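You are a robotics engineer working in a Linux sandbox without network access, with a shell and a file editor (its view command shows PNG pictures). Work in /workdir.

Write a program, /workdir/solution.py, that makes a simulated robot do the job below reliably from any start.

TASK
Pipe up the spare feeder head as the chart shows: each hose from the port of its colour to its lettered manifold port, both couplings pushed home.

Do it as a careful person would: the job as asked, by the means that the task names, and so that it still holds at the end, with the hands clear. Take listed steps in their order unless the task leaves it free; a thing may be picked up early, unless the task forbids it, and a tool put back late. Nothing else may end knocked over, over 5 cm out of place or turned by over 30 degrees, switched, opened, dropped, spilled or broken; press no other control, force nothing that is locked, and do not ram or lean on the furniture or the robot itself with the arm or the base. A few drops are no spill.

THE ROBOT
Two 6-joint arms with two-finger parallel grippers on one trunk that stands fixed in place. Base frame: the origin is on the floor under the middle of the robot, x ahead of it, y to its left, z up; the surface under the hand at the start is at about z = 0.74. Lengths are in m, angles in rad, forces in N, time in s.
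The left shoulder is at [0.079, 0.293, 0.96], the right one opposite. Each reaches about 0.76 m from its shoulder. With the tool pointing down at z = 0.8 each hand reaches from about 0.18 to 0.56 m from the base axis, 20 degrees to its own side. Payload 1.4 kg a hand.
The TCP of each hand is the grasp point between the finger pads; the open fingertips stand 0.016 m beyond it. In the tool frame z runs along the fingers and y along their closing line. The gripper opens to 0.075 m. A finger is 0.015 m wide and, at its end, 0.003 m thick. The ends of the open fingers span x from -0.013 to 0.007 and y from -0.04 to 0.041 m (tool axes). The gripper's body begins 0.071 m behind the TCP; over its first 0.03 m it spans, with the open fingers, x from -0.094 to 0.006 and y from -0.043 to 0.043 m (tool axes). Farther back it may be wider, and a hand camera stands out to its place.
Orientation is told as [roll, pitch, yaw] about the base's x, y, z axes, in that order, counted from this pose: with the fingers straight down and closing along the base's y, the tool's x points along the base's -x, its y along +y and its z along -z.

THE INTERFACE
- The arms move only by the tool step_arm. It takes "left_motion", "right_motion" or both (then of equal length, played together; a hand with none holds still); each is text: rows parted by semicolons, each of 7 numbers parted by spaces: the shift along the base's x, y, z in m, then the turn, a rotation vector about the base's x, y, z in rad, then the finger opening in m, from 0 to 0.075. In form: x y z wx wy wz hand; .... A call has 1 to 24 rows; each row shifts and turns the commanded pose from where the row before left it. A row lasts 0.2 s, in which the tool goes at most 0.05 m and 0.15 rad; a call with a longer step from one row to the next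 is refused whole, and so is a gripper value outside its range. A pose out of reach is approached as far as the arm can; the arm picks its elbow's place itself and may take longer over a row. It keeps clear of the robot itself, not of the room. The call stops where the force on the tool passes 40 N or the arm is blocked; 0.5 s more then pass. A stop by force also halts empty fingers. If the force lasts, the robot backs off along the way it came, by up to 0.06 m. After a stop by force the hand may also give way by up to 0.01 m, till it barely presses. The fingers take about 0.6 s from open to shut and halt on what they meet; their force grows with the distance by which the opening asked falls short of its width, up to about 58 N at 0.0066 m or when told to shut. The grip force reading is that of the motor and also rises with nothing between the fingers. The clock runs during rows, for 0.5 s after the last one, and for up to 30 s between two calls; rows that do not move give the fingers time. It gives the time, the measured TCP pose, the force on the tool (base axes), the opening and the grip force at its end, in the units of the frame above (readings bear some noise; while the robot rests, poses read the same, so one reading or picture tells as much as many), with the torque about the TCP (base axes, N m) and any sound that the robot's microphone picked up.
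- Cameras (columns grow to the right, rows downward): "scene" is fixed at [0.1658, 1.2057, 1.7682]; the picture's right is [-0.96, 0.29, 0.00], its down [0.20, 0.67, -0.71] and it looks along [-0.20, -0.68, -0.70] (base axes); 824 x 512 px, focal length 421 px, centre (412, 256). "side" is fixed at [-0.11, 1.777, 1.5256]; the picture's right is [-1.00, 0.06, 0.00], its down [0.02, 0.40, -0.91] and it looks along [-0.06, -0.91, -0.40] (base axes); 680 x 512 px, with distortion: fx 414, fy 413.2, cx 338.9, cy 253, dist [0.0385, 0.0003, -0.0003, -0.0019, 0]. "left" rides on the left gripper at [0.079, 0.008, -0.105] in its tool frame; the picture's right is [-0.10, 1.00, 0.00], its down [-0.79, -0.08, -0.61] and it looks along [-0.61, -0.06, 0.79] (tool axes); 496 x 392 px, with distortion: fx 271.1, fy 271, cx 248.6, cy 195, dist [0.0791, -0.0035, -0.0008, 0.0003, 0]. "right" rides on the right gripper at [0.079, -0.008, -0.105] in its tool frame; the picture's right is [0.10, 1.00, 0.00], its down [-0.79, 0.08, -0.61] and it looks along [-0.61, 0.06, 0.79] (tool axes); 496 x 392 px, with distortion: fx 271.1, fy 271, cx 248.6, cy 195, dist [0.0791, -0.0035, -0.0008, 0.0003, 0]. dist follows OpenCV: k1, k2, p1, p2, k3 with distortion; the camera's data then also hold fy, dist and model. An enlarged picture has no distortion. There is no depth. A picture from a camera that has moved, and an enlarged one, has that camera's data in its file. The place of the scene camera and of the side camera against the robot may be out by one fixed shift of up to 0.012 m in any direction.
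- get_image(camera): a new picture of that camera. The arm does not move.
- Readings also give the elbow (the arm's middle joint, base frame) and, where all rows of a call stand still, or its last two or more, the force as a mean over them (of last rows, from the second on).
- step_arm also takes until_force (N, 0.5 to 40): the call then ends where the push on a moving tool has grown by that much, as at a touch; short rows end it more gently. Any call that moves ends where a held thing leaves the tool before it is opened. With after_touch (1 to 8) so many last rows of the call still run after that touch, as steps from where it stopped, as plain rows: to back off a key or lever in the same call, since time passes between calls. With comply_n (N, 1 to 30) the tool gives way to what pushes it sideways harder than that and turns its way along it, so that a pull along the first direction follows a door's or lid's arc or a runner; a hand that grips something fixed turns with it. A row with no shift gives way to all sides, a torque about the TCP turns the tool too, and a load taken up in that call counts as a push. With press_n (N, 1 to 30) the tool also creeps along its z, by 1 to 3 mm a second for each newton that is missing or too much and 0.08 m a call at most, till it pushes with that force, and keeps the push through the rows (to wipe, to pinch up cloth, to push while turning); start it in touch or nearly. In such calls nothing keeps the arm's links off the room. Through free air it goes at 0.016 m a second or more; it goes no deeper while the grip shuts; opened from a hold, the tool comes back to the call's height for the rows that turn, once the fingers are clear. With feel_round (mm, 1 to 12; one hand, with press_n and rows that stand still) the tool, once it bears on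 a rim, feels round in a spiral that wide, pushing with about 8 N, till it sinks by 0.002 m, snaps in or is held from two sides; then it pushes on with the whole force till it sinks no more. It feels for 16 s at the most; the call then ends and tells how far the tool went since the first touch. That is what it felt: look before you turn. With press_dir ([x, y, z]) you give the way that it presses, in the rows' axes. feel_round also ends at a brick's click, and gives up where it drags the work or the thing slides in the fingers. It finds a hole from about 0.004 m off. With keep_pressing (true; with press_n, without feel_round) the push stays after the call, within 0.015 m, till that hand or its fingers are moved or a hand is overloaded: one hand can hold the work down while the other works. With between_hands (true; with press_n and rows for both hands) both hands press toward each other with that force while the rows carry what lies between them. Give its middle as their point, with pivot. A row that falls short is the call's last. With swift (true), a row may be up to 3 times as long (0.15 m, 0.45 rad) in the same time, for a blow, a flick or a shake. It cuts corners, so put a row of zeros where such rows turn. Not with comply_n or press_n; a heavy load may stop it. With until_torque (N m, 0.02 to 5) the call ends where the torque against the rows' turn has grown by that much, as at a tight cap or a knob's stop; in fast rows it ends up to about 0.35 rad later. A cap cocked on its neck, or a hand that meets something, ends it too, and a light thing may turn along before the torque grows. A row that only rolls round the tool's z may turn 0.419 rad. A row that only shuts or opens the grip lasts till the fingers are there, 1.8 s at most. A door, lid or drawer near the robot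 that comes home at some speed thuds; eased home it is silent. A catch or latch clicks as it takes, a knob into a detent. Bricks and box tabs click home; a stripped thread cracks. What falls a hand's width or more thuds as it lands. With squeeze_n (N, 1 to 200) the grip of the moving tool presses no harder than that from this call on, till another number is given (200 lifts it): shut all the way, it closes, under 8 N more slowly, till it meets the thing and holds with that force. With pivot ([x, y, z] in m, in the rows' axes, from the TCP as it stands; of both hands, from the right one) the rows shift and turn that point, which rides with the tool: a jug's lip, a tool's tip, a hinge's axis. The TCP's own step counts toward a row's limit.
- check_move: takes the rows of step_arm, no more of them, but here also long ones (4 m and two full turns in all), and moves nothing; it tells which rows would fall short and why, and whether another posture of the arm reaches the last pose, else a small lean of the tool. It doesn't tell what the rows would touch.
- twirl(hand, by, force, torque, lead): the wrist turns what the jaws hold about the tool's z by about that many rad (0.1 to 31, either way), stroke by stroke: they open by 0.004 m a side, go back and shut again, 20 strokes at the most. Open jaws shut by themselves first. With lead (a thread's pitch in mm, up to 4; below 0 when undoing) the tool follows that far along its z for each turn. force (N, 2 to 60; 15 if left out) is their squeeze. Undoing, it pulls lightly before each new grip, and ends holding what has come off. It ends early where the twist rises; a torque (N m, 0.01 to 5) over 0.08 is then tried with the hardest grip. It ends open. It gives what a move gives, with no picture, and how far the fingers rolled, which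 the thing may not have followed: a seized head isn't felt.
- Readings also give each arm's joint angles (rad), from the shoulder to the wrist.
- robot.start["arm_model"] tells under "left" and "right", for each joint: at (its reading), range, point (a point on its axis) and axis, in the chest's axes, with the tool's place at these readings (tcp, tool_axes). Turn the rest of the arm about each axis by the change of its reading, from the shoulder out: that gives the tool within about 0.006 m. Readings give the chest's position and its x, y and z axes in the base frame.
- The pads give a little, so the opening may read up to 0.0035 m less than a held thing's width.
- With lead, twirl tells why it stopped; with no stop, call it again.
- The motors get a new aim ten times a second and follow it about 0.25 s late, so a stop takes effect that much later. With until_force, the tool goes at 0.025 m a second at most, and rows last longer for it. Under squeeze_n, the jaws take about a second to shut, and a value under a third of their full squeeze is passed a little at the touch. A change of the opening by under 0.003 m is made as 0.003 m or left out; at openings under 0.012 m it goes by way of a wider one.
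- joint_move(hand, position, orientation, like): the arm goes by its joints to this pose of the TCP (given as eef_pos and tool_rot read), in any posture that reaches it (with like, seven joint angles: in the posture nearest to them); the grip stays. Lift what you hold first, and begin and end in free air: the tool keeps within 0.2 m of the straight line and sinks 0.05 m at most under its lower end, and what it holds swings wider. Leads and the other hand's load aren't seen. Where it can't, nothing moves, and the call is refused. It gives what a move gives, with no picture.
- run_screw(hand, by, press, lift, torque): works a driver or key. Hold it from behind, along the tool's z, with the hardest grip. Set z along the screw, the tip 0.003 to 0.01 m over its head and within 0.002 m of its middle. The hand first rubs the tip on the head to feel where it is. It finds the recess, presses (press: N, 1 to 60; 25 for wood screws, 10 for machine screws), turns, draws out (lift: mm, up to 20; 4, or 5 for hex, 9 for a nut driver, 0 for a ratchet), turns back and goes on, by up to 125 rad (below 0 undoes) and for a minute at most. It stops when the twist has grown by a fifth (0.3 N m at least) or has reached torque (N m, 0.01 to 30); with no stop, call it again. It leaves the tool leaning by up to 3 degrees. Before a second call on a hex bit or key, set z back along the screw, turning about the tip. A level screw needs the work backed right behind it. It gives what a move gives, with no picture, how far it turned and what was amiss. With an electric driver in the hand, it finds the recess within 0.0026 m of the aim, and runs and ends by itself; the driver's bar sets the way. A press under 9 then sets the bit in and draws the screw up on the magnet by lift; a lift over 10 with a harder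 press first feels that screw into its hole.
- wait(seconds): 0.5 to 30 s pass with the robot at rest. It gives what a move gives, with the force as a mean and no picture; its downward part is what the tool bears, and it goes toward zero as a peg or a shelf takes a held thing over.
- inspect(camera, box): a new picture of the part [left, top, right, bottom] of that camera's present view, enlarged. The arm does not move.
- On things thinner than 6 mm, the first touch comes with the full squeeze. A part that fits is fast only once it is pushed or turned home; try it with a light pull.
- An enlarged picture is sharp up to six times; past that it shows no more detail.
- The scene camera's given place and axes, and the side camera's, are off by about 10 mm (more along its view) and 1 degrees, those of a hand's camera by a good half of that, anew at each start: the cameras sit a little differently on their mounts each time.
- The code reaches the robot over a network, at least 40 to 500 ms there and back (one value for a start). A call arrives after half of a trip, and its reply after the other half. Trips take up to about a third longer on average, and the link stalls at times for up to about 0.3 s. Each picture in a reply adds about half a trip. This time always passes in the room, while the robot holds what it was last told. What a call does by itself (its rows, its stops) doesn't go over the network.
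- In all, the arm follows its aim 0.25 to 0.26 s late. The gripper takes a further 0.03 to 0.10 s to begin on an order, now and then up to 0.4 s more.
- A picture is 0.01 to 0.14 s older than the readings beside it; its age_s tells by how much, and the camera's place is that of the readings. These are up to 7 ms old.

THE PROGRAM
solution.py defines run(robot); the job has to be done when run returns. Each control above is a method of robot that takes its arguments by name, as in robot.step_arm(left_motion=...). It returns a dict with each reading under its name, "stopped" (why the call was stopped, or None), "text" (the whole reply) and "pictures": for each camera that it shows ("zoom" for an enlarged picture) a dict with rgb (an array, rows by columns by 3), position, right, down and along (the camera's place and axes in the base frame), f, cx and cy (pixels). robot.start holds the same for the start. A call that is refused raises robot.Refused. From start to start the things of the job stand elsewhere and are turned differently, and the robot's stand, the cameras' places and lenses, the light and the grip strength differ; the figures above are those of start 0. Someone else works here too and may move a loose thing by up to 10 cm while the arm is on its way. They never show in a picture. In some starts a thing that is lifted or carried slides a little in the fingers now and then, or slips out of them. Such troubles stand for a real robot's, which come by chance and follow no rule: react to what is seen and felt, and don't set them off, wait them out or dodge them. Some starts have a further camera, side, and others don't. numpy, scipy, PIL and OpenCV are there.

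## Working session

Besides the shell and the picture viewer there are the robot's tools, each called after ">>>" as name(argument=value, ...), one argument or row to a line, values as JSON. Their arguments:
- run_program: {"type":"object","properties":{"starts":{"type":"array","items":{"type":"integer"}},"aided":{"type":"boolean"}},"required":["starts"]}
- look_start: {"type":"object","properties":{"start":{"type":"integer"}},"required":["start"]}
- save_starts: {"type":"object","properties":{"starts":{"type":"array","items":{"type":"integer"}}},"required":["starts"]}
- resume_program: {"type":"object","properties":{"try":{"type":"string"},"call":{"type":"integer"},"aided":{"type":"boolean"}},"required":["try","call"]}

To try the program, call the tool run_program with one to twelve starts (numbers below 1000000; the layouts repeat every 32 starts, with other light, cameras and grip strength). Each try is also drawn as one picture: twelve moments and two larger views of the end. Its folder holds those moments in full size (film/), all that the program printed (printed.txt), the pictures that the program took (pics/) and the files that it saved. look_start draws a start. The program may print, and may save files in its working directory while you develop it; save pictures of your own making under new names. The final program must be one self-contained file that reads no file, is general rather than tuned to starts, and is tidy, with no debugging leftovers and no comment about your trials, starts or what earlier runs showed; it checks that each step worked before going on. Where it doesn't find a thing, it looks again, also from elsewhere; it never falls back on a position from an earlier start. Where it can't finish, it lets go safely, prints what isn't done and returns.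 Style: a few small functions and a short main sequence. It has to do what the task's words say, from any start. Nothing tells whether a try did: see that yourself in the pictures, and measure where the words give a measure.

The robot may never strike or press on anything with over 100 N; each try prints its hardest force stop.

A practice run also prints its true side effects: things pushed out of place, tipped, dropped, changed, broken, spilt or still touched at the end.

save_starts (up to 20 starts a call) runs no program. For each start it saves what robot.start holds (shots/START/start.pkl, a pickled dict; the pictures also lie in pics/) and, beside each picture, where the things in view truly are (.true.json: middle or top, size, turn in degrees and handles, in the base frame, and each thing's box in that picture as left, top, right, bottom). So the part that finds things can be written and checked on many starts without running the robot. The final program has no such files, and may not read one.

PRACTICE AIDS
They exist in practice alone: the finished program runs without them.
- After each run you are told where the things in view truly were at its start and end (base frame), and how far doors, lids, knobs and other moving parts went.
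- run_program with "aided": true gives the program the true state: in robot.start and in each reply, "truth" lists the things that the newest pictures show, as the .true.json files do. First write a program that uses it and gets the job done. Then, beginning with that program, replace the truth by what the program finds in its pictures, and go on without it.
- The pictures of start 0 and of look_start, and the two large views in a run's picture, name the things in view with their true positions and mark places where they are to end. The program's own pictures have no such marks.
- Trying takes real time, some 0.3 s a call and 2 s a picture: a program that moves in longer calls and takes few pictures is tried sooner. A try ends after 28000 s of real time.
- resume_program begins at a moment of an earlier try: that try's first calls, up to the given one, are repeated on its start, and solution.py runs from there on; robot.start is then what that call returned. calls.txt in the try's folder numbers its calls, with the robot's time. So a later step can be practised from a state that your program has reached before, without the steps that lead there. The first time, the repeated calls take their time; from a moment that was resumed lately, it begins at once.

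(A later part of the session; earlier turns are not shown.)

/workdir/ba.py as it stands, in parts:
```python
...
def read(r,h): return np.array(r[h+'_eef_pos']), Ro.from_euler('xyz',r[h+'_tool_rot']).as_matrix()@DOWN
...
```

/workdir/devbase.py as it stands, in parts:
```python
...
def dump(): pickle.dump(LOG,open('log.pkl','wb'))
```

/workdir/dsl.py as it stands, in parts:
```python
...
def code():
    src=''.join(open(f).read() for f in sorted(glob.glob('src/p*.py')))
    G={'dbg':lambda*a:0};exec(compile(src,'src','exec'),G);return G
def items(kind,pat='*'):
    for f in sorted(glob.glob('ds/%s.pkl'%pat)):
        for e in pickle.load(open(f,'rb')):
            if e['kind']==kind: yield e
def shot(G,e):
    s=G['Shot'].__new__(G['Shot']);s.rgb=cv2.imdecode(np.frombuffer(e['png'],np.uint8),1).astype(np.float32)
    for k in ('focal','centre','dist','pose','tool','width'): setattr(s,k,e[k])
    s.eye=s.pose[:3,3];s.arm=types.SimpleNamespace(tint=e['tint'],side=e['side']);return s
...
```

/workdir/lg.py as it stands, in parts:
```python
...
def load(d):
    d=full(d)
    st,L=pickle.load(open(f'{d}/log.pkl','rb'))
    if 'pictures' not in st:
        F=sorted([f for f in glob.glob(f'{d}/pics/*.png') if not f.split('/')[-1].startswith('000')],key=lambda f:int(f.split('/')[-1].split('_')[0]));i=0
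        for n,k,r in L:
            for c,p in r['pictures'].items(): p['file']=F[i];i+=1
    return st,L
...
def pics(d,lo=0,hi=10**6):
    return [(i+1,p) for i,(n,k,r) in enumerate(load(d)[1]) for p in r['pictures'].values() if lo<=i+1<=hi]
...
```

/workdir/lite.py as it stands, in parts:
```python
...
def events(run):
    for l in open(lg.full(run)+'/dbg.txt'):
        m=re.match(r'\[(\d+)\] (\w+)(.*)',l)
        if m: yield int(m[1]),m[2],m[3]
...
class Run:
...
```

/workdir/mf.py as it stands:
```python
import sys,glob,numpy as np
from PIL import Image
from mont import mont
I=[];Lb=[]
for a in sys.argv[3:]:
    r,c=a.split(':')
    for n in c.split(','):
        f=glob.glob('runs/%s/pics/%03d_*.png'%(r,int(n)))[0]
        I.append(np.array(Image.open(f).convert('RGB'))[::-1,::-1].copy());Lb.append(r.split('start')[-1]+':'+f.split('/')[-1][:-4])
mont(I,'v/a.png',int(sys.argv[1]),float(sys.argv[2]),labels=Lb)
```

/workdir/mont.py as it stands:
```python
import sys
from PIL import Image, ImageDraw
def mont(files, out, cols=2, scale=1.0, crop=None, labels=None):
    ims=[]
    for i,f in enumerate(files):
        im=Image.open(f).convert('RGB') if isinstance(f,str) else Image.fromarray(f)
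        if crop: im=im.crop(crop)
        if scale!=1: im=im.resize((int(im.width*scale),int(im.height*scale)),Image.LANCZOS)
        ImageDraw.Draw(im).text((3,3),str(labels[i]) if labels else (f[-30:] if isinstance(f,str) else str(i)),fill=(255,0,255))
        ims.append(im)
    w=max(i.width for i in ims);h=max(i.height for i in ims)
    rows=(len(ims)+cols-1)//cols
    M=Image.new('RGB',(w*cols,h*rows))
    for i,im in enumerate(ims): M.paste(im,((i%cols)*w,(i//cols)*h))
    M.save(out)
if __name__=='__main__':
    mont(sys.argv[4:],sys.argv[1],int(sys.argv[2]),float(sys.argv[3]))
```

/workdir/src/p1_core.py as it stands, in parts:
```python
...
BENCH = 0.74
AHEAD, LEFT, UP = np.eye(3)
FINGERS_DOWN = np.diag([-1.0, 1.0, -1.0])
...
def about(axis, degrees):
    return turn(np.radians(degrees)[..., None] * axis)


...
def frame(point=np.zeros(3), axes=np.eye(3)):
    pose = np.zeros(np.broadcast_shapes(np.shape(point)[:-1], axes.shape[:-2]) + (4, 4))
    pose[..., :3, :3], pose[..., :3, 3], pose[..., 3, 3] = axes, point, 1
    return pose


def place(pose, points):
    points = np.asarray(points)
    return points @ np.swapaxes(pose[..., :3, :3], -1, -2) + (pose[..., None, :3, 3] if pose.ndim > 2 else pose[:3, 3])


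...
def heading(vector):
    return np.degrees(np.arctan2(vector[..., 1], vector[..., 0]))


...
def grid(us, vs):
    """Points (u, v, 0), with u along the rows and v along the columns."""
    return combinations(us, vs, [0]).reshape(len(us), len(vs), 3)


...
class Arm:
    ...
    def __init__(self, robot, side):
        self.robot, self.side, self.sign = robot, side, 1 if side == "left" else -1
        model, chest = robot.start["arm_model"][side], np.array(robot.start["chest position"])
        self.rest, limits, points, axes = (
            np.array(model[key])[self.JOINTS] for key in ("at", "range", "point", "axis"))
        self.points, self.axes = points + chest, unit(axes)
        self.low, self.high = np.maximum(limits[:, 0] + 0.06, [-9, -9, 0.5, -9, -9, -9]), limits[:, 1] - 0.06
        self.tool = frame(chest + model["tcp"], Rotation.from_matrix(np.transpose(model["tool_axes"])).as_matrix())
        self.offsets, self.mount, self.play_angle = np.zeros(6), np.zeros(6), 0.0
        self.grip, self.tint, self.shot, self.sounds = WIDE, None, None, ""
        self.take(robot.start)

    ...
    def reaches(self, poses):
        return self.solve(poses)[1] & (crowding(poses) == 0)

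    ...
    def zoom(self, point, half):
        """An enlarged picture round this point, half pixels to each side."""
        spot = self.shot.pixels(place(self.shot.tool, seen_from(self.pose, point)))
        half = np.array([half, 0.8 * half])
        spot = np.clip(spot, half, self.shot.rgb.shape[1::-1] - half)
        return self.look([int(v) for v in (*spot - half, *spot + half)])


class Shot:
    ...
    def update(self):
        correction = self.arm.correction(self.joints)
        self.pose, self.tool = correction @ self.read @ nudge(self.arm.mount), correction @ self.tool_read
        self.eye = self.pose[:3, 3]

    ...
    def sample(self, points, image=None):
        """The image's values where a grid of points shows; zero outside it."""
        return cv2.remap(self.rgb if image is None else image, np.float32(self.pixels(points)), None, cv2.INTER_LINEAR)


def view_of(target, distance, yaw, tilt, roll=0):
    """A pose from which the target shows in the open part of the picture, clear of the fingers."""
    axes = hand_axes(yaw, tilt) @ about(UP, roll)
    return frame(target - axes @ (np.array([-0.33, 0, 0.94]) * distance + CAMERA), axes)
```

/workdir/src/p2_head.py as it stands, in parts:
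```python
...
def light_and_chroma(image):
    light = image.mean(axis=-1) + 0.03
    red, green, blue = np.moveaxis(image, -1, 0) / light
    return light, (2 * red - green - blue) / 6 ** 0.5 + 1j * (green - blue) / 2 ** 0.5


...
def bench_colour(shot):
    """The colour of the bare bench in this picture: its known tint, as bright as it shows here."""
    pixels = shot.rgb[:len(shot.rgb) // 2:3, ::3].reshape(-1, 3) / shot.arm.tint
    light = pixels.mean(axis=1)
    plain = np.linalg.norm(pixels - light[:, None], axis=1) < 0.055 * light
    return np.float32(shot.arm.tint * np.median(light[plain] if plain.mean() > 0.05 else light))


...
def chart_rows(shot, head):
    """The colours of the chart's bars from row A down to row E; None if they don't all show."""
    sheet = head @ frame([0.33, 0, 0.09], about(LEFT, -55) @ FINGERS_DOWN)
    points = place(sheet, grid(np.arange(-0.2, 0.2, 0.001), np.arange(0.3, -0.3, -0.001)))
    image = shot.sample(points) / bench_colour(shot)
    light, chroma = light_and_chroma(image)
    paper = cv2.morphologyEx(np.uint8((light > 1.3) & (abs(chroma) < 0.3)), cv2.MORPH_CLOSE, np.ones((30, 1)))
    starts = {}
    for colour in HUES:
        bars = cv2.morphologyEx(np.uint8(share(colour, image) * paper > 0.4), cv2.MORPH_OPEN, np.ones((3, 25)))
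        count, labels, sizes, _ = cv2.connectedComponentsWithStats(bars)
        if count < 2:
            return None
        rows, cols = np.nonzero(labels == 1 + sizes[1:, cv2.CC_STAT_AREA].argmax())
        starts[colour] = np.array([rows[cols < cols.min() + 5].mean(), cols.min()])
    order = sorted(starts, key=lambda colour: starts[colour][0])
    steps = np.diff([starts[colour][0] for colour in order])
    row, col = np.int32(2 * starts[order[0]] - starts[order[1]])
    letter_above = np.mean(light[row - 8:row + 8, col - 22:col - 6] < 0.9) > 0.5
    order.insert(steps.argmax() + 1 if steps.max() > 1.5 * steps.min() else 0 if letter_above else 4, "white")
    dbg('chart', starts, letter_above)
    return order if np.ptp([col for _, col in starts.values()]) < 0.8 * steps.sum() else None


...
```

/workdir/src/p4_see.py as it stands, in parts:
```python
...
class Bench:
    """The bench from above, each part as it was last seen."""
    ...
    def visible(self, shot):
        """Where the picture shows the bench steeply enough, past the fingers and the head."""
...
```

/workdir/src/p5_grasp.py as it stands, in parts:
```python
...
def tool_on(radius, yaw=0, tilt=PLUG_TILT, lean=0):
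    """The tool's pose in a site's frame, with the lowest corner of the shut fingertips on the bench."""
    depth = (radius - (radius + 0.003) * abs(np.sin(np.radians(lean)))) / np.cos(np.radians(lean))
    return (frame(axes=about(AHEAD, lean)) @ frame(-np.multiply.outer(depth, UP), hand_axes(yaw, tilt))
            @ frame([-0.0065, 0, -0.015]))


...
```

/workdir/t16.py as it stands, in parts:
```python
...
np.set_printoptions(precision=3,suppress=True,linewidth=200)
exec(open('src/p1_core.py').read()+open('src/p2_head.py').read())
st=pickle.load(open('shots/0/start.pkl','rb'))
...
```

View /workdir/v/a.png

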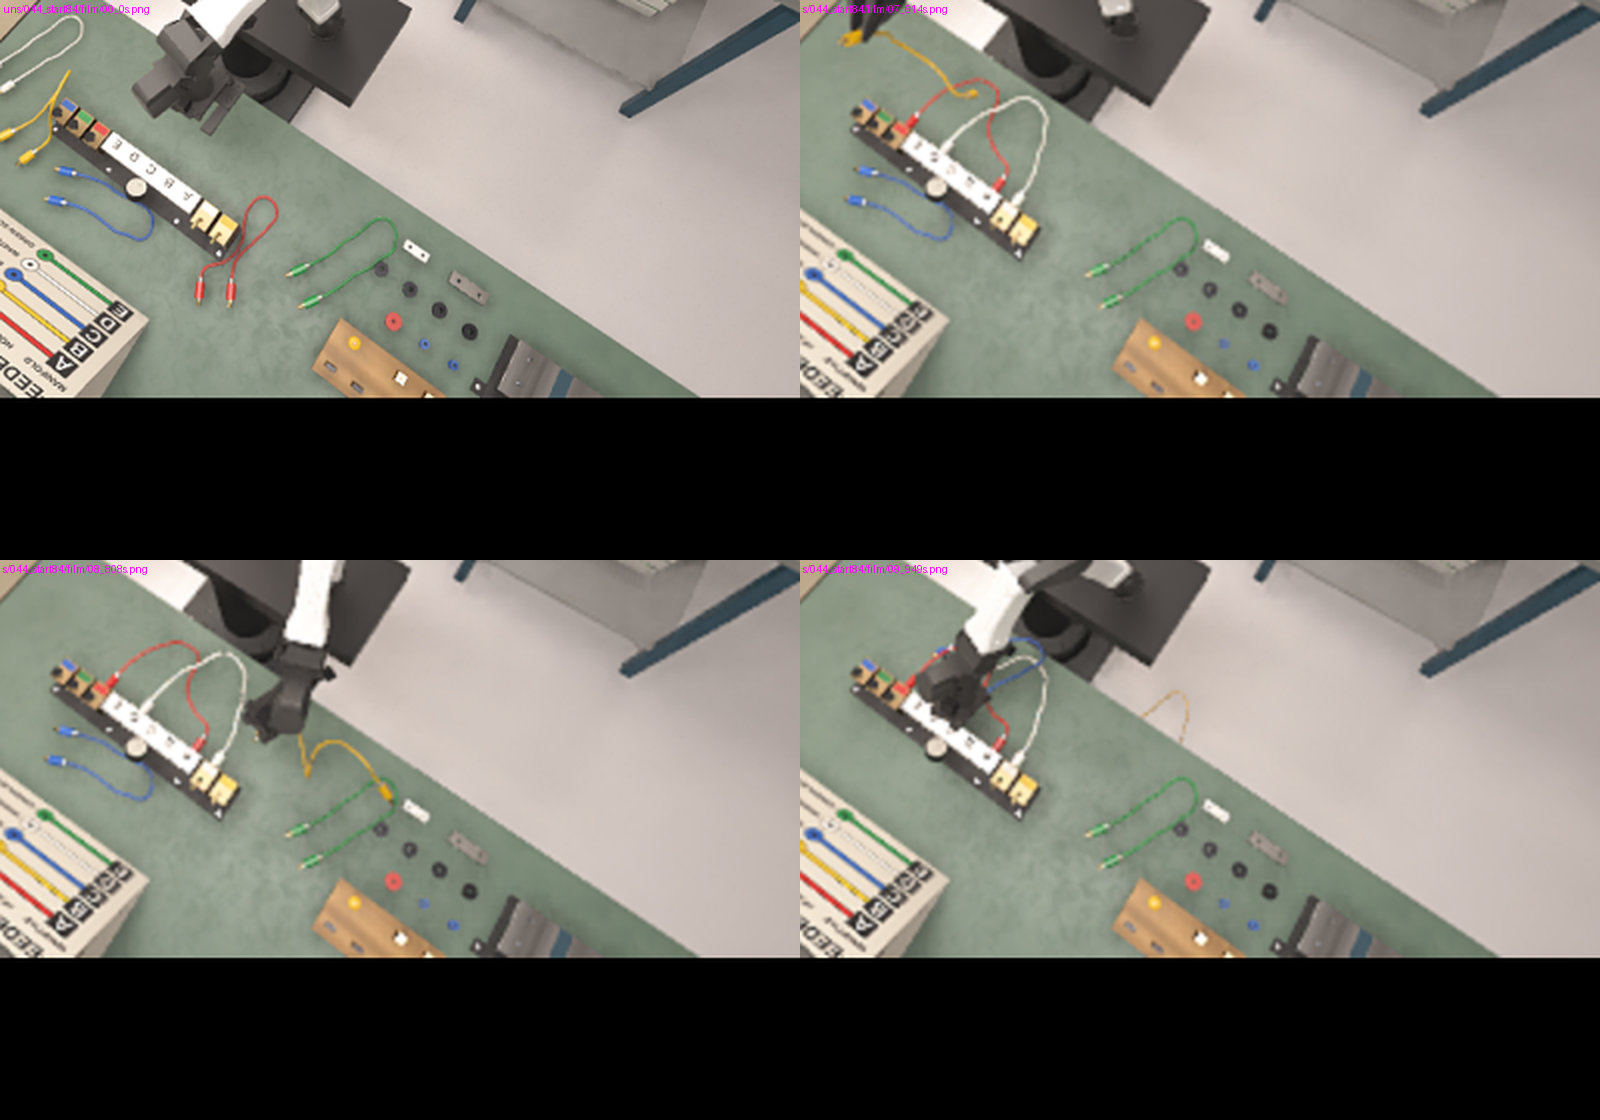

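```bash
cd /workdir && cat lite.py dsl.py lg.py; grep -c unplugged runs/03[0-9]_*/dbg.txt runs/04[0-3]_*/dbg.txt | grep -v ":0" | tr '\n' ' '
```

```text
"""calibration of a run (cached), and its shots made with the present source"""
import pickle,os,re,types,numpy as np,cv2,lg,dsl,rp
from mont import mont
def events(run):
    for l in open(lg.full(run)+'/dbg.txt'):
        m=re.match(r'\[(\d+)\] (\w+)(.*)',l)
        if m: yield int(m[1]),m[2],m[3]
def calib(run):
    f='ds/cal_%s.pkl'%run
    if not os.path.exists(f):
        n=next(n for n,k,r in events(run) if k=='chart')
        G,S,keep,L=rp.replay(run,n)
        j=keep['Job'];pickle.dump((j.head,[(a.offsets,a.mount,a.play_angle,a.tint) for a in j.arms],j.pairs),open(f,'wb'))
    return pickle.load(open(f,'rb'))
class Run:
    def __init__(s,run,G=None):
        s.G=G=G or dsl.code();s.name=run;s.head,cal,s.pairs=calib(run);s.st,s.L=lg.load(run);s.ev=list(events(run))
        rb=types.SimpleNamespace(start=s.st);s.arms=[G['Arm'](rb,h) for h in('left','right')]
        for a,c in zip(s.arms,cal): a.offsets,a.mount,a.play_angle,a.tint=c
        s.ports=s.head@G['frame'](np.outer(G['PORT_Y'],G['LEFT']))
    def at(s,n):
        r=next(e[2] for e in s.L[n-1::-1] if 'left_eef_pos' in e[2])
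        for a in s.arms: a.take(r)
    def shot(s,n):
        s.at(n);_,k,r=s.L[n-1];p=list(r['pictures'].values())[0]
        sh=s.G['Shot'](s.arms[k['camera']=='right'],{**p,'rgb':lg.img(p)});sh.truth=r.get('truth');return sh
if __name__=='__main__':
    import sys
    for r in sys.argv[1:]: calib(r)
import pickle,glob,types,numpy as np,cv2,os,subprocess
from mont import mont
np.set_printoptions(precision=3,suppress=True,linewidth=200)
def code():
    src=''.join(open(f).read() for f in sorted(glob.glob('src/p*.py')))
    G={'dbg':lambda*a:0};exec(compile(src,'src','exec'),G);return G
def items(kind,pat='*'):
    for f in sorted(glob.glob('ds/%s.pkl'%pat)):
        for e in pickle.load(open(f,'rb')):
            if e['kind']==kind: yield e
def shot(G,e):
    s=G['Shot'].__new__(G['Shot']);s.rgb=cv2.imdecode(np.frombuffer(e['png'],np.uint8),1).astype(np.float32)
    for k in ('focal','centre','dist','pose','tool','width'): setattr(s,k,e[k])
    s.eye=s.pose[:3,3];s.arm=types.SimpleNamespace(tint=e['tint'],side=e['side']);return s
def draw(s,pose,edges,G,im=None,col=(255,0,255),k=2):
    if im is None: im=cv2.resize(np.uint8(s.rgb),None,fx=k,fy=k)
    for a,b in s.pixels(G['place'](pose,edges))*k+(k-1)/2: cv2.line(im,tuple(np.int32(a*16)),tuple(np.int32(b*16)),col,1,cv2.LINE_AA,4)
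    return im
import pickle,glob,json,types,numpy as np,cv2
from mont import mont
np.set_printoptions(precision=4,suppress=True,linewidth=200)
def full(d):
    d=str(d)
    g=glob.glob(f'runs/{d}')or glob.glob(f'runs/{d}_*'); return g[0]
def load(d):
    d=full(d)
    st,L=pickle.load(open(f'{d}/log.pkl','rb'))
    if 'pictures' not in st:
        F=sorted([f for f in glob.glob(f'{d}/pics/*.png') if not f.split('/')[-1].startswith('000')],key=lambda f:int(f.split('/')[-1].split('_')[0]));i=0
        for n,k,r in L:
            for c,p in r['pictures'].items(): p['file']=F[i];i+=1
    return st,L
def img(p): return cv2.imread(p['file'])[...,::-1].copy() if 'file' in p else cv2.imdecode(np.frombuffer(p['png'],np.uint8),1)
def pics(d,lo=0,hi=10**6):
    return [(i+1,p) for i,(n,k,r) in enumerate(load(d)[1]) for p in r['pictures'].values() if lo<=i+1<=hi]
def show(d,lo=0,hi=10**6,cols=4,scale=1,only=None,out='v/a.png'):
    P=[p for p in pics(d,lo,hi) if only is None or p[0] in only];mont([img(f) for i,f in P],out,cols,scale,labels=[i for i,f in P])
def shots(d,G,cal=None):
    "yield (call number, Shot, reply) ; G = namespace with Arm, Shot"
    st,L=load(d);rb=types.SimpleNamespace(start=st);A={h:G['Arm'](rb,h) for h in ('left','right')}
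    if cal:
        for a,(o,m) in zip(A.values(),cal): a.offsets,a.mount=o,m
    for i,(n,k,r) in enumerate(L):
        if 'left_eef_pos' in r:
            for a in A.values(): a.take(r)
        for p in r['pictures'].values():
            if k.get('camera') in A:
                s=G['Shot'](A[k['camera']],{**p,'rgb':img(p)});s.width=A[k['camera']].width
                yield i+1,s,r
if __name__=='__main__':
    import sys
    a=sys.argv
    show(a[1],int(a[2]),int(a[3]),int(a[4]) if len(a)>4 else 4,float(a[5]) if len(a)>5 else 0.8)
runs/031_start17/dbg.txt:1 runs/031_start20/dbg.txt:1 runs/031_start31/dbg.txt:1 runs/031_start36/dbg.txt:1 runs/031_start47/dbg.txt:1 runs/033_start49/dbg.txt:2 runs/033_start51/dbg.txt:3 runs/033_start54/dbg.txt:3 runs/033_start55/dbg.txt:1 runs/033_start59/dbg.txt:3 runs/036_start61/dbg.txt:2 runs/036_start65/dbg.txt:1 runs/036_start71/dbg.txt:3 runs/038_start63/dbg.txt:1 runs/043_start72/dbg.txt:1 runs/043_start77/dbg.txt:2 runs/043_start79/dbg.txt:2 runs/043_start95/dbg.txt:7 
```

```bash
cd /workdir && cat > t70.py <<'EOF'
"""chart data set: every chart picture of logged runs, and of the clean runs (with read camera poses)"""
import glob,json,pickle,types,os,sys,numpy as np,cv2,lite,dsl,lg
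from multiprocessing import Pool
G=dsl.code()
def logged(run):
    try:
        R=lite.Run(run,G);out=[]
        for n in sorted({n for n,k,r in R.ev if k=='chart'}):
            s=R.shot(n);out.append(dict(name='%s:%d'%(run,n),kind='chart',png=cv2.imencode('.png',np.uint8(s.rgb))[1].tobytes(),focal=s.focal,centre=s.centre,dist=s.dist,pose=s.pose,tool=s.tool,width=s.width,tint=s.arm.tint,side='left',head=R.head))
        return out
    except BaseException as e: print(run,repr(e));return []
def clean(run,calls,head):
    z=cv2.imread(sorted(glob.glob('runs/%s/pics/*zoom.png'%run))[0])[...,::-1];c=np.median(z.reshape(-1,3),axis=0);out=[]
    for n in calls:
        f='runs/%s/pics/%03d_left'%(run,n);p=json.load(open(f+'.json'));im=cv2.imread(f+'.png')[...,::-1].copy()
        out.append(dict(name='%s:%d'%(run,n),kind='chart',png=cv2.imencode('.png',im)[1].tobytes(),focal=np.array([p['f'],p['fy']]),centre=np.array([p['cx'],p['cy']]),dist=np.array(p['dist']),pose=G['frame'](p['position'],np.transpose([p['right'],p['down'],p['along']])),tool=None,width=0,tint=c/c.mean(),side='left',head=G['frame'](head)))
    return out
if __name__=='__main__':
    runs=[d.split('/')[1] for d in sorted(glob.glob('runs/03[136]_*')+glob.glob('runs/043_*')+glob.glob('runs/02[89]_*')) if os.path.exists(d+'/log.pkl')]
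    with Pool(6) as P: D=sum(P.map(logged,runs),[])
    D+=clean('044_start90',[65,68,70],[0.53,0.272,0.78])
    pickle.dump(D,open('ds/chart.pkl','wb'));print(len(D))
EOF
nproc; time python t70.py; cat > t71.py <<'EOF'
import dsl,numpy as np
G=dsl.code();globals().update({k:v for k,v in G.items() if not k.startswith('__')})
for e in dsl.items('chart','chart'):
    s=dsl.shot(G,e);sheet=e['head']@frame([0.33,0,0.09],about(LEFT,-55)@FINGERS_DOWN)
    im=s.sample(place(sheet,grid(np.arange(-0.2,0.2,0.001),np.arange(0.3,-0.3,-0.001))))/bench_colour(s)
    l,c=light_and_chroma(im);mid=(slice(130,270),slice(200,400))
    o=chart_rows(s,e['head'])
    print(e['name'],'paper %.2f chroma %.2f p80 %.2f'%(np.percentile(l[mid],70),np.median(abs(c[mid])),np.percentile(l,80)),o and ''.join(x[0] for x in o))
EOF
python t71.py | sort -k3 -n | awk 'NR<12||NR%8==0'
```

```text
2
64
044_start90:68 paper 1.30 chroma 0.08 p80 1.29 None
044_start90:65 paper 1.31 chroma 0.08 p80 1.28 None
044_start90:70 paper 1.36 chroma 0.08 p80 1.32 None
028_start1:49 paper 1.49 chroma 0.10 p80 1.49 rybwg
033_start58:49 paper 1.52 chroma 0.10 p80 1.52 rybwg
033_start49:49 paper 1.53 chroma 0.12 p80 1.53 rybwg
031_start43:55 paper 1.54 chroma 0.08 p80 1.54 rybwg
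036_start63:53 paper 1.56 chroma 0.07 p80 1.57 rybwg
036_start71:49 paper 1.56 chroma 0.07 p80 1.55 rybwg
043_start79:49 paper 1.56 chroma 0.12 p80 1.54 rybwg
031_start38:51 paper 1.58 chroma 0.11 p80 1.58 rybwg
031_start20:49 paper 1.64 chroma 0.13 p80 1.63 rybwg
031_start17:49 paper 1.66 chroma 0.12 p80 1.66 rybwg
028_start7:49 paper 1.68 chroma 0.10 p80 1.68 rybwg
043_start82:49 paper 1.69 chroma 0.12 p80 1.65 rybwg
033_start53:49 paper 1.72 chroma 0.11 p80 1.73 rybwg
043_start73:49 paper 1.76 chroma 0.12 p80 1.73 rybwg
036_start68:50 paper 1.90 chroma 0.12 p80 1.88 rybwg
real	3m27.862s
user	6m29.416s
sys	0m13.619s
```

```bash
cd /workdir && python - <<'EOF'
f='src/p2_head.py';t=open(f).read()
a="""    paper = cv2.morphologyEx(np.uint8((light > 1.3) & (abs(chroma) < 0.3)), cv2.MORPH_CLOSE, np.ones((30, 1)))
"""
b="""    bright = np.percentile(light, 80)
    paper = np.uint8((light > 0.6 + 0.4 * bright) & (abs(chroma) < 0.3))
    paper = cv2.morphologyEx(paper, cv2.MORPH_CLOSE, np.ones((30, 1)))
"""
assert a in t;t=t.replace(a,b)
a="col - 22:col - 6] < 0.9) > 0.5";assert a in t;t=t.replace(a,"col - 22:col - 6] < 0.55 * bright) > 0.5")
open(f,'w').write(t)
EOF
python t71.py | awk '{print $NF}' | sort | uniq -c; python mf.py 4 0.75 044_start90:009,012,035,052,055,058,060,063
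```

```text
     64 rybwg
```

View /workdir/v/a.png

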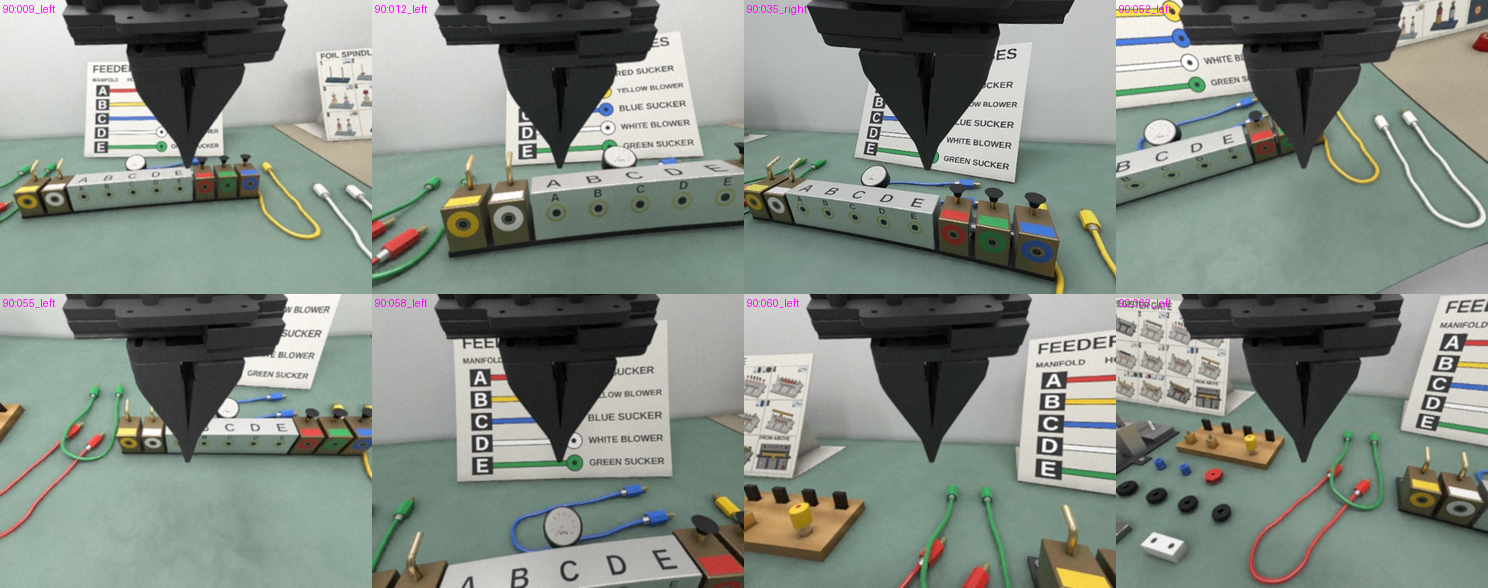

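```bash
cd /workdir && cat > t72.py <<'EOF'
import sys,glob,lite,lg,numpy as np
from mont import mont
I=[];Lb=[]
for d in sorted(sum([glob.glob('runs/%s_start*'%r) for r in sys.argv[1:]],[])):
    run=d.split('/')[1];ev=list(lite.events(run));P=None
    for i,(n,k,r) in enumerate(ev):
        if k=='unplugged':
            j=max(a for a in range(i) if ev[a][1] in('spread','unplugged'))
            F=[e for e in ev[j:i] if e[1]=='find']
            sp=ev[j][2].split()[0];P=P or dict(lg.pics(run))
            print(run,n,'spread',sp,[ (e[0],e[2].split()[0],'None' not in e[2]) for e in F],[e[2][7:60] for e in ev[j:i] if e[1]=='too'][:1])
            for e in F[:1]+F[-2:-1]: I.append(lg.img(P[e[0]])[::-1,::-1][110:].copy());Lb.append('%s:%d %s'%(run[4:].replace('start',''),e[0],e[2].split()[0]))
mont(I,'v/a.png',6,0.62,labels=Lb)
EOF
python t72.py 033 036 038 043
```

```text
033_start49 339 spread 1.0 [(329, 'blue', False), (331, 'blue', False), (334, 'blue', False)] []
033_start49 529 spread 1.0 [(470, 'green', True), (482, 'green', True), (498, 'green', True), (511, 'green', True)] []
033_start51 393 spread 1.0 [(334, 'blue', True), (351, 'blue', True), (366, 'blue', False), (368, 'blue', False), (371, 'blue', True), (385, 'blue', False), (387, 'blue', False), (389, 'blue', False)] []
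033_start51 774 spread 1.0 [(502, 'green', True), (601, 'red', True), (614, 'red', False), (616, 'red', False), (618, 'red', True), (631, 'red', True), (734, 'blue', True), (738, 'blue', True), (749, 'blue', True), (762, 'blue', True)] []
033_start51 823 spread 1.0 [(813, 'blue', False), (815, 'blue', False), (818, 'blue', False)] []
033_start54 152 spread 0.75 [(98, 'red', True), (110, 'red', True), (123, 'red', False), (125, 'red', True), (137, 'red', True)] []
033_start54 251 spread 1.0 [(193, 'red', True), (205, 'red', True), (219, 'red', True), (232, 'red', True)] []
033_start54 635 spread 1.0 [(624, 'green', False), (628, 'green', False), (631, 'green', False)] []
033_start55 467 spread 1.0 [(430, 'green', True), (444, 'green', True), (457, 'green', False), (459, 'green', False), (462, 'green', False)] []
033_start59 642 spread 1.0 [(409, 'green', False), (411, 'green', True), (416, 'green', False), (418, 'green', False), (420, 'green', True), (506, 'green', False), (508, 'green', False), (511, 'green', True), (525, 'green', False), (527, 'green', True), (634, 'red', False), (636, 'red', False), (638, 'red', False)] []
033_start59 688 spread 0.75 [(680, 'red', False), (682, 'red', False), (684, 'red', False)] []
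033_start59 737 spread 1.0 [(727, 'red', False), (729, 'red', False), (732, 'red', False)] []
036_start61 375 spread 1.0 [(341, 'blue', False), (343, 'blue', False), (346, 'blue', True), (359, 'blue', False), (361, 'blue', False), (363, 'blue', True), (367, 'blue', False), (369, 'blue', False), (371, 'blue', False)] [' L c3.12 s0.025 [0.407 0.054] h-27 z[0.5 0.2] side+1 ']
036_start61 497 spread 1.0 [(486, 'green', False), (490, 'green', False), (493, 'green', False)] []
036_start65 376 spread 1.0 [(366, 'blue', False), (368, 'blue', False), (371, 'blue', False)] []
036_start71 106 spread 0.75 [(98, 'red', False), (100, 'red', False), (102, 'red', False)] []
036_start71 333 spread 0.75 [(321, 'yellow', True), (325, 'yellow', False), (327, 'yellow', False), (329, 'yellow', False)] [' L c4.26 s0.054 [0.385 0.315] h33 z[ 0.5 -0.2] side-1']
036_start71 389 spread 1.0 [(373, 'yellow', True), (377, 'yellow', True), (381, 'yellow', False), (383, 'yellow', False), (385, 'yellow', False)] [' L c3.44 s0.072 [0.371 0.309] h71 z[0.5 0. ] side-1 ']
038_start63 144 spread 0.75 [(136, 'white', False), (138, 'white', False), (140, 'white', False)] []
043_start72 409 spread 1.0 [(383, 'blue', False), (385, 'blue', False), (388, 'blue', True), (393, 'blue', False), (395, 'blue', False), (397, 'blue', True), (401, 'blue', False), (403, 'blue', False), (405, 'blue', False)] [' L c2.43 s0.025 [0.426 0.05 ] h-14 z[0.3 0.4] side+1 ']
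043_start77 181 spread 1.0 [(173, 'white', False), (175, 'white', False), (177, 'white', False)] [' L c3.38 s0.025 [0.44 0.13] h30 z[0.  0.2] side+1 ']
043_start77 236 spread 0.75 [(220, 'white', True), (224, 'white', True), (228, 'white', False), (230, 'white', False), (232, 'white', False)] [' L c2.43 s0.025 [0.402 0.264] h38 z[ 0.5 -0.4] side-1']
043_start79 106 spread 0.75 [(98, 'red', False), (100, 'red', False), (102, 'red', False)] []
043_start79 153 spread 1.0 [(143, 'red', False), (145, 'red', False), (148, 'red', False)] []
043_start95 127 spread 0.75 [(119, 'red', False), (121, 'red', False), (123, 'red', False)] []
043_start95 175 spread 0.75 [(167, 'red', False), (169, 'red', False), (171, 'red', False)] []
043_start95 244 spread 1.0 [(234, 'red', False), (236, 'red', False), (239, 'red', False)] []
043_start95 434 spread 1.0 [(312, 'red', True), (324, 'red', True), (340, 'red', True), (420, 'red', True)] []
043_start95 812 spread 1.0 [(790, 'green', True), (802, 'green', False), (804, 'green', False), (807, 'green', False)] []
043_start95 862 spread 0.75 [(852, 'green', False), (855, 'green', False), (858, 'green', False)] [' R c2.39 s0.025 [ 0.414 -0.059] h-47 z[-0. -0.] side-']
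043_start95 937 spread 1.0 [(903, 'green', True), (929, 'red', False), (931, 'red', False), (933, 'red', False)] []
```

View /workdir/v/a.png

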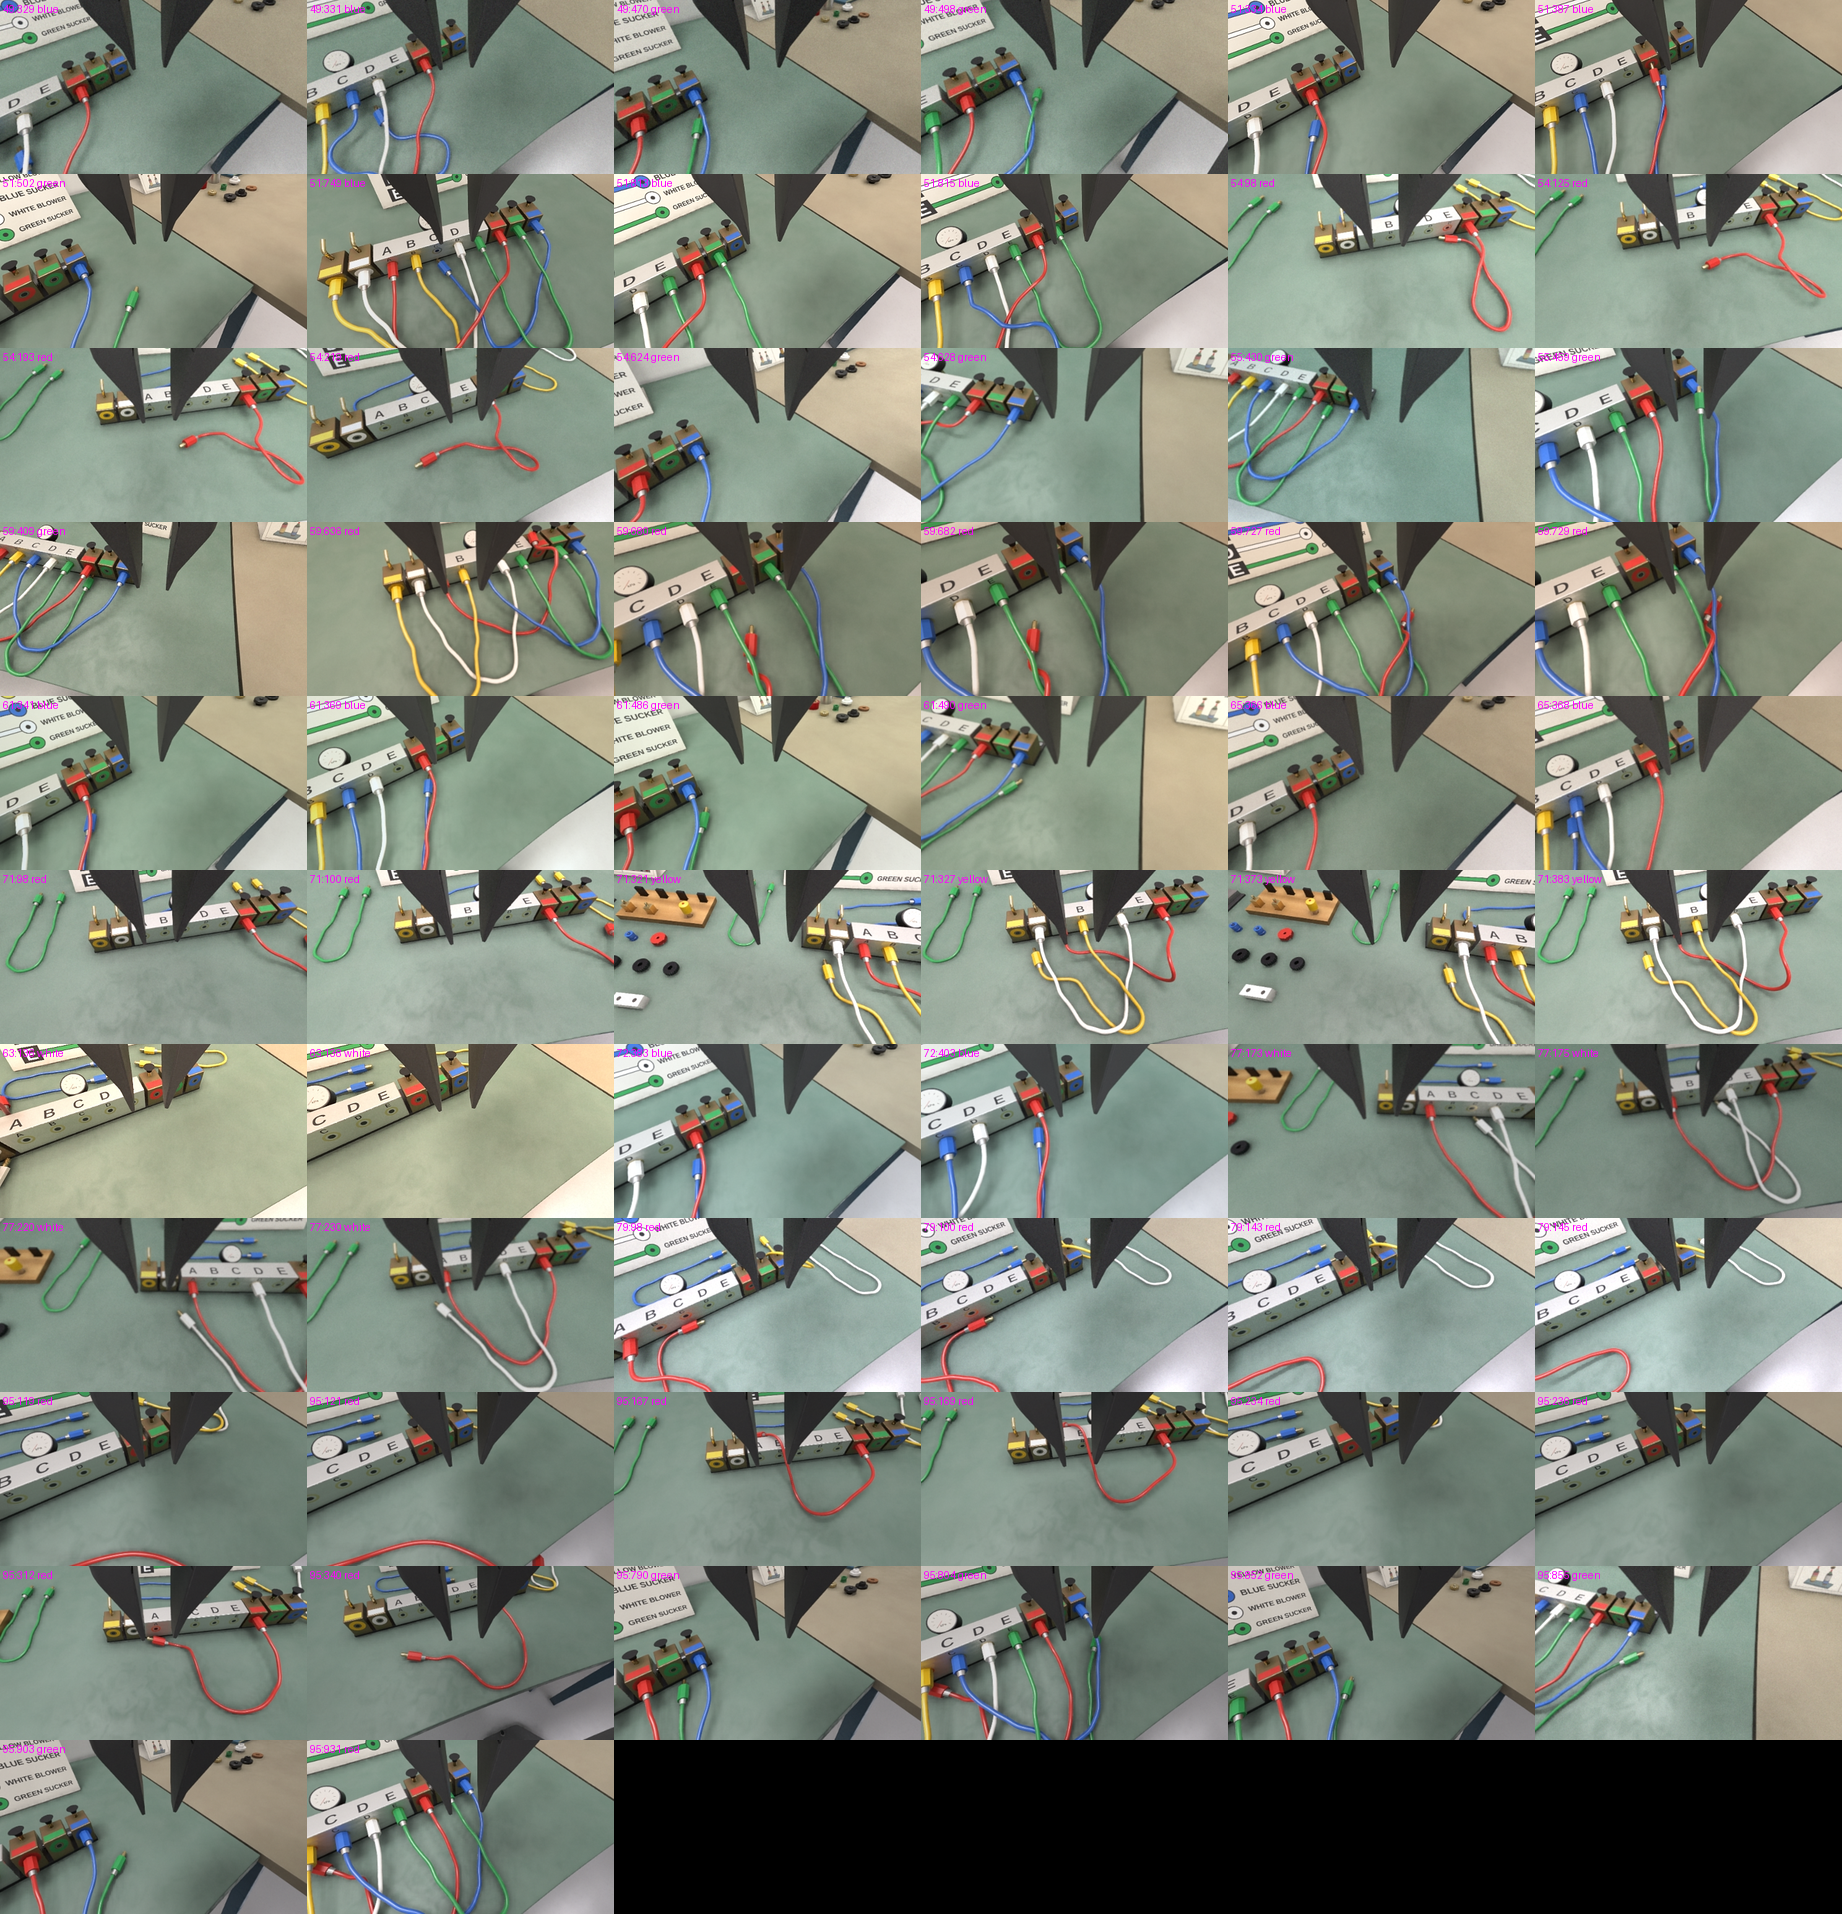

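```bash
cd /workdir && cat > t73.py <<'EOF'
import lite,dsl,lg,numpy as np,cv2
from mont import mont
G=dsl.code();globals().update({k:v for k,v in G.items() if not k.startswith('__')})
I=[]
for run in ('043_start95','033_start58','043_start79'):
    R=lite.Run(run,G);B=Bench(R.head);print(run,R.head[:3,3])
    for n,k,r in R.ev:
        if k=='find' : 
            s=R.shot(n);v=B.visible(s)&~B.known;B.image[v]=(s.sample(B.POINTS)/bench_colour(s))[v];B.known|=v
    im=np.uint8(np.clip(B.image*120,0,255))*B.known[...,None]
    for x in (0.2,0.25,0.3): im[int((x-0.14)/B.STEP),::4]=(255,0,255)
    I.append(im[:280][::-1,::-1].copy())
mont(I,'v/a.png',1,1.3)
R=lite.Run('043_start95',G)
for a in R.arms:
    print(a.side)
    for x in (0.22,0.25,0.28,0.31):
        row=[]
        for y in np.arange(-0.2,0.56,0.1):
            ok=[a.reaches(frame([x,y,BENCH+0.0],about(UP,h))@tool_on(0.008,0,t)[None])[0] for h in (-135,-90,-45,0,45,90,135,180) for t in (0,30)]
            row.append(''.join('.ot#'[ok[2*i]+2*ok[2*i+1]] for i in range(8)))
        print(x,' '.join(row))
a=R.arms[0]
for x in (0.26,0.29):
  for y in np.arange(-0.2,0.56,0.1):
    p=np.array([x,y,BENCH]);out=[]
    for k in (0.6,0.3,0):
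        poses=np.array([view_of(p,d,k*heading(p-a.points[0]),m) for m in range(0,33,8) for d in (0.36,0.32,0.28)]);out.append(''.join('.#'[int(v)] for v in a.reaches(poses)))
    print(x,round(y,2),out)
EOF
python t73.py
```

```text
043_start95 [0.4939 0.1715 0.7798]
033_start58 [0.5394 0.2535 0.78  ]
043_start79 [0.4701 0.1717 0.7799]
left
0.22 tt.....o ##.....o ##.....o ##.....o o#...o.. .#...#.. .oo..#o. ..#oo##.
0.25 tt.....o ##.....o ##.....o ##...... o#...o.. .#...#.. .o#..#o. ..#oo##.
0.28 tt..o..o ##o.o..o ##o.o... ##o.o... o#o.oo.. .##.o#.. .o#oo#o. ..#####.
0.31 .tt..... ###oo..o ###o#... ###o#... o##o#o.. .##o##.. .o####o. ..#####.
right
0.22 .o...#o. .....##. .....##o .....##o .....tto ........ ........ ........
0.25 .o...#o. .....##. .....##. .....##o .....tto ........ ........ ........
0.28 .oo.o#o. ..o.o##. ..o.o##. ..o.o##o ..o..tto ........ ........ ........
0.31 .o#o##o. ..#o###. ..#o###. ..#o###. ....tt.. ........ ........ ........
0.26 -0.2 ['...............', '...............', '...............']
0.26 -0.1 ['...............', '...............', '...............']
0.26 0.0 ['##.............', '##.............', '#..............']
0.26 0.1 ['##.............', '##.............', '#..............']
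0.26 0.2 ['##.............', '#..............', '#..............']
0.26 0.3 ['#..............', '#..............', '#..............']
0.26 0.4 ['##.............', '##.............', '##.............']
0.26 0.5 ['####...........', '#####..........', '#####..........']
0.29 -0.2 ['...............', '...............', '...............']
0.29 -0.1 ['...#...........', '..#............', '..#............']
0.29 0.0 ['####...........', '###............', '###............']
0.29 0.1 ['####...........', '###............', '###............']
0.29 0.2 ['###............', '###............', '###............']
0.29 0.3 ['###............', '###............', '###............']
0.29 0.4 ['###............', '####...........', '####...........']
0.29 0.5 ['######.........', '######.........', '######.........']
```

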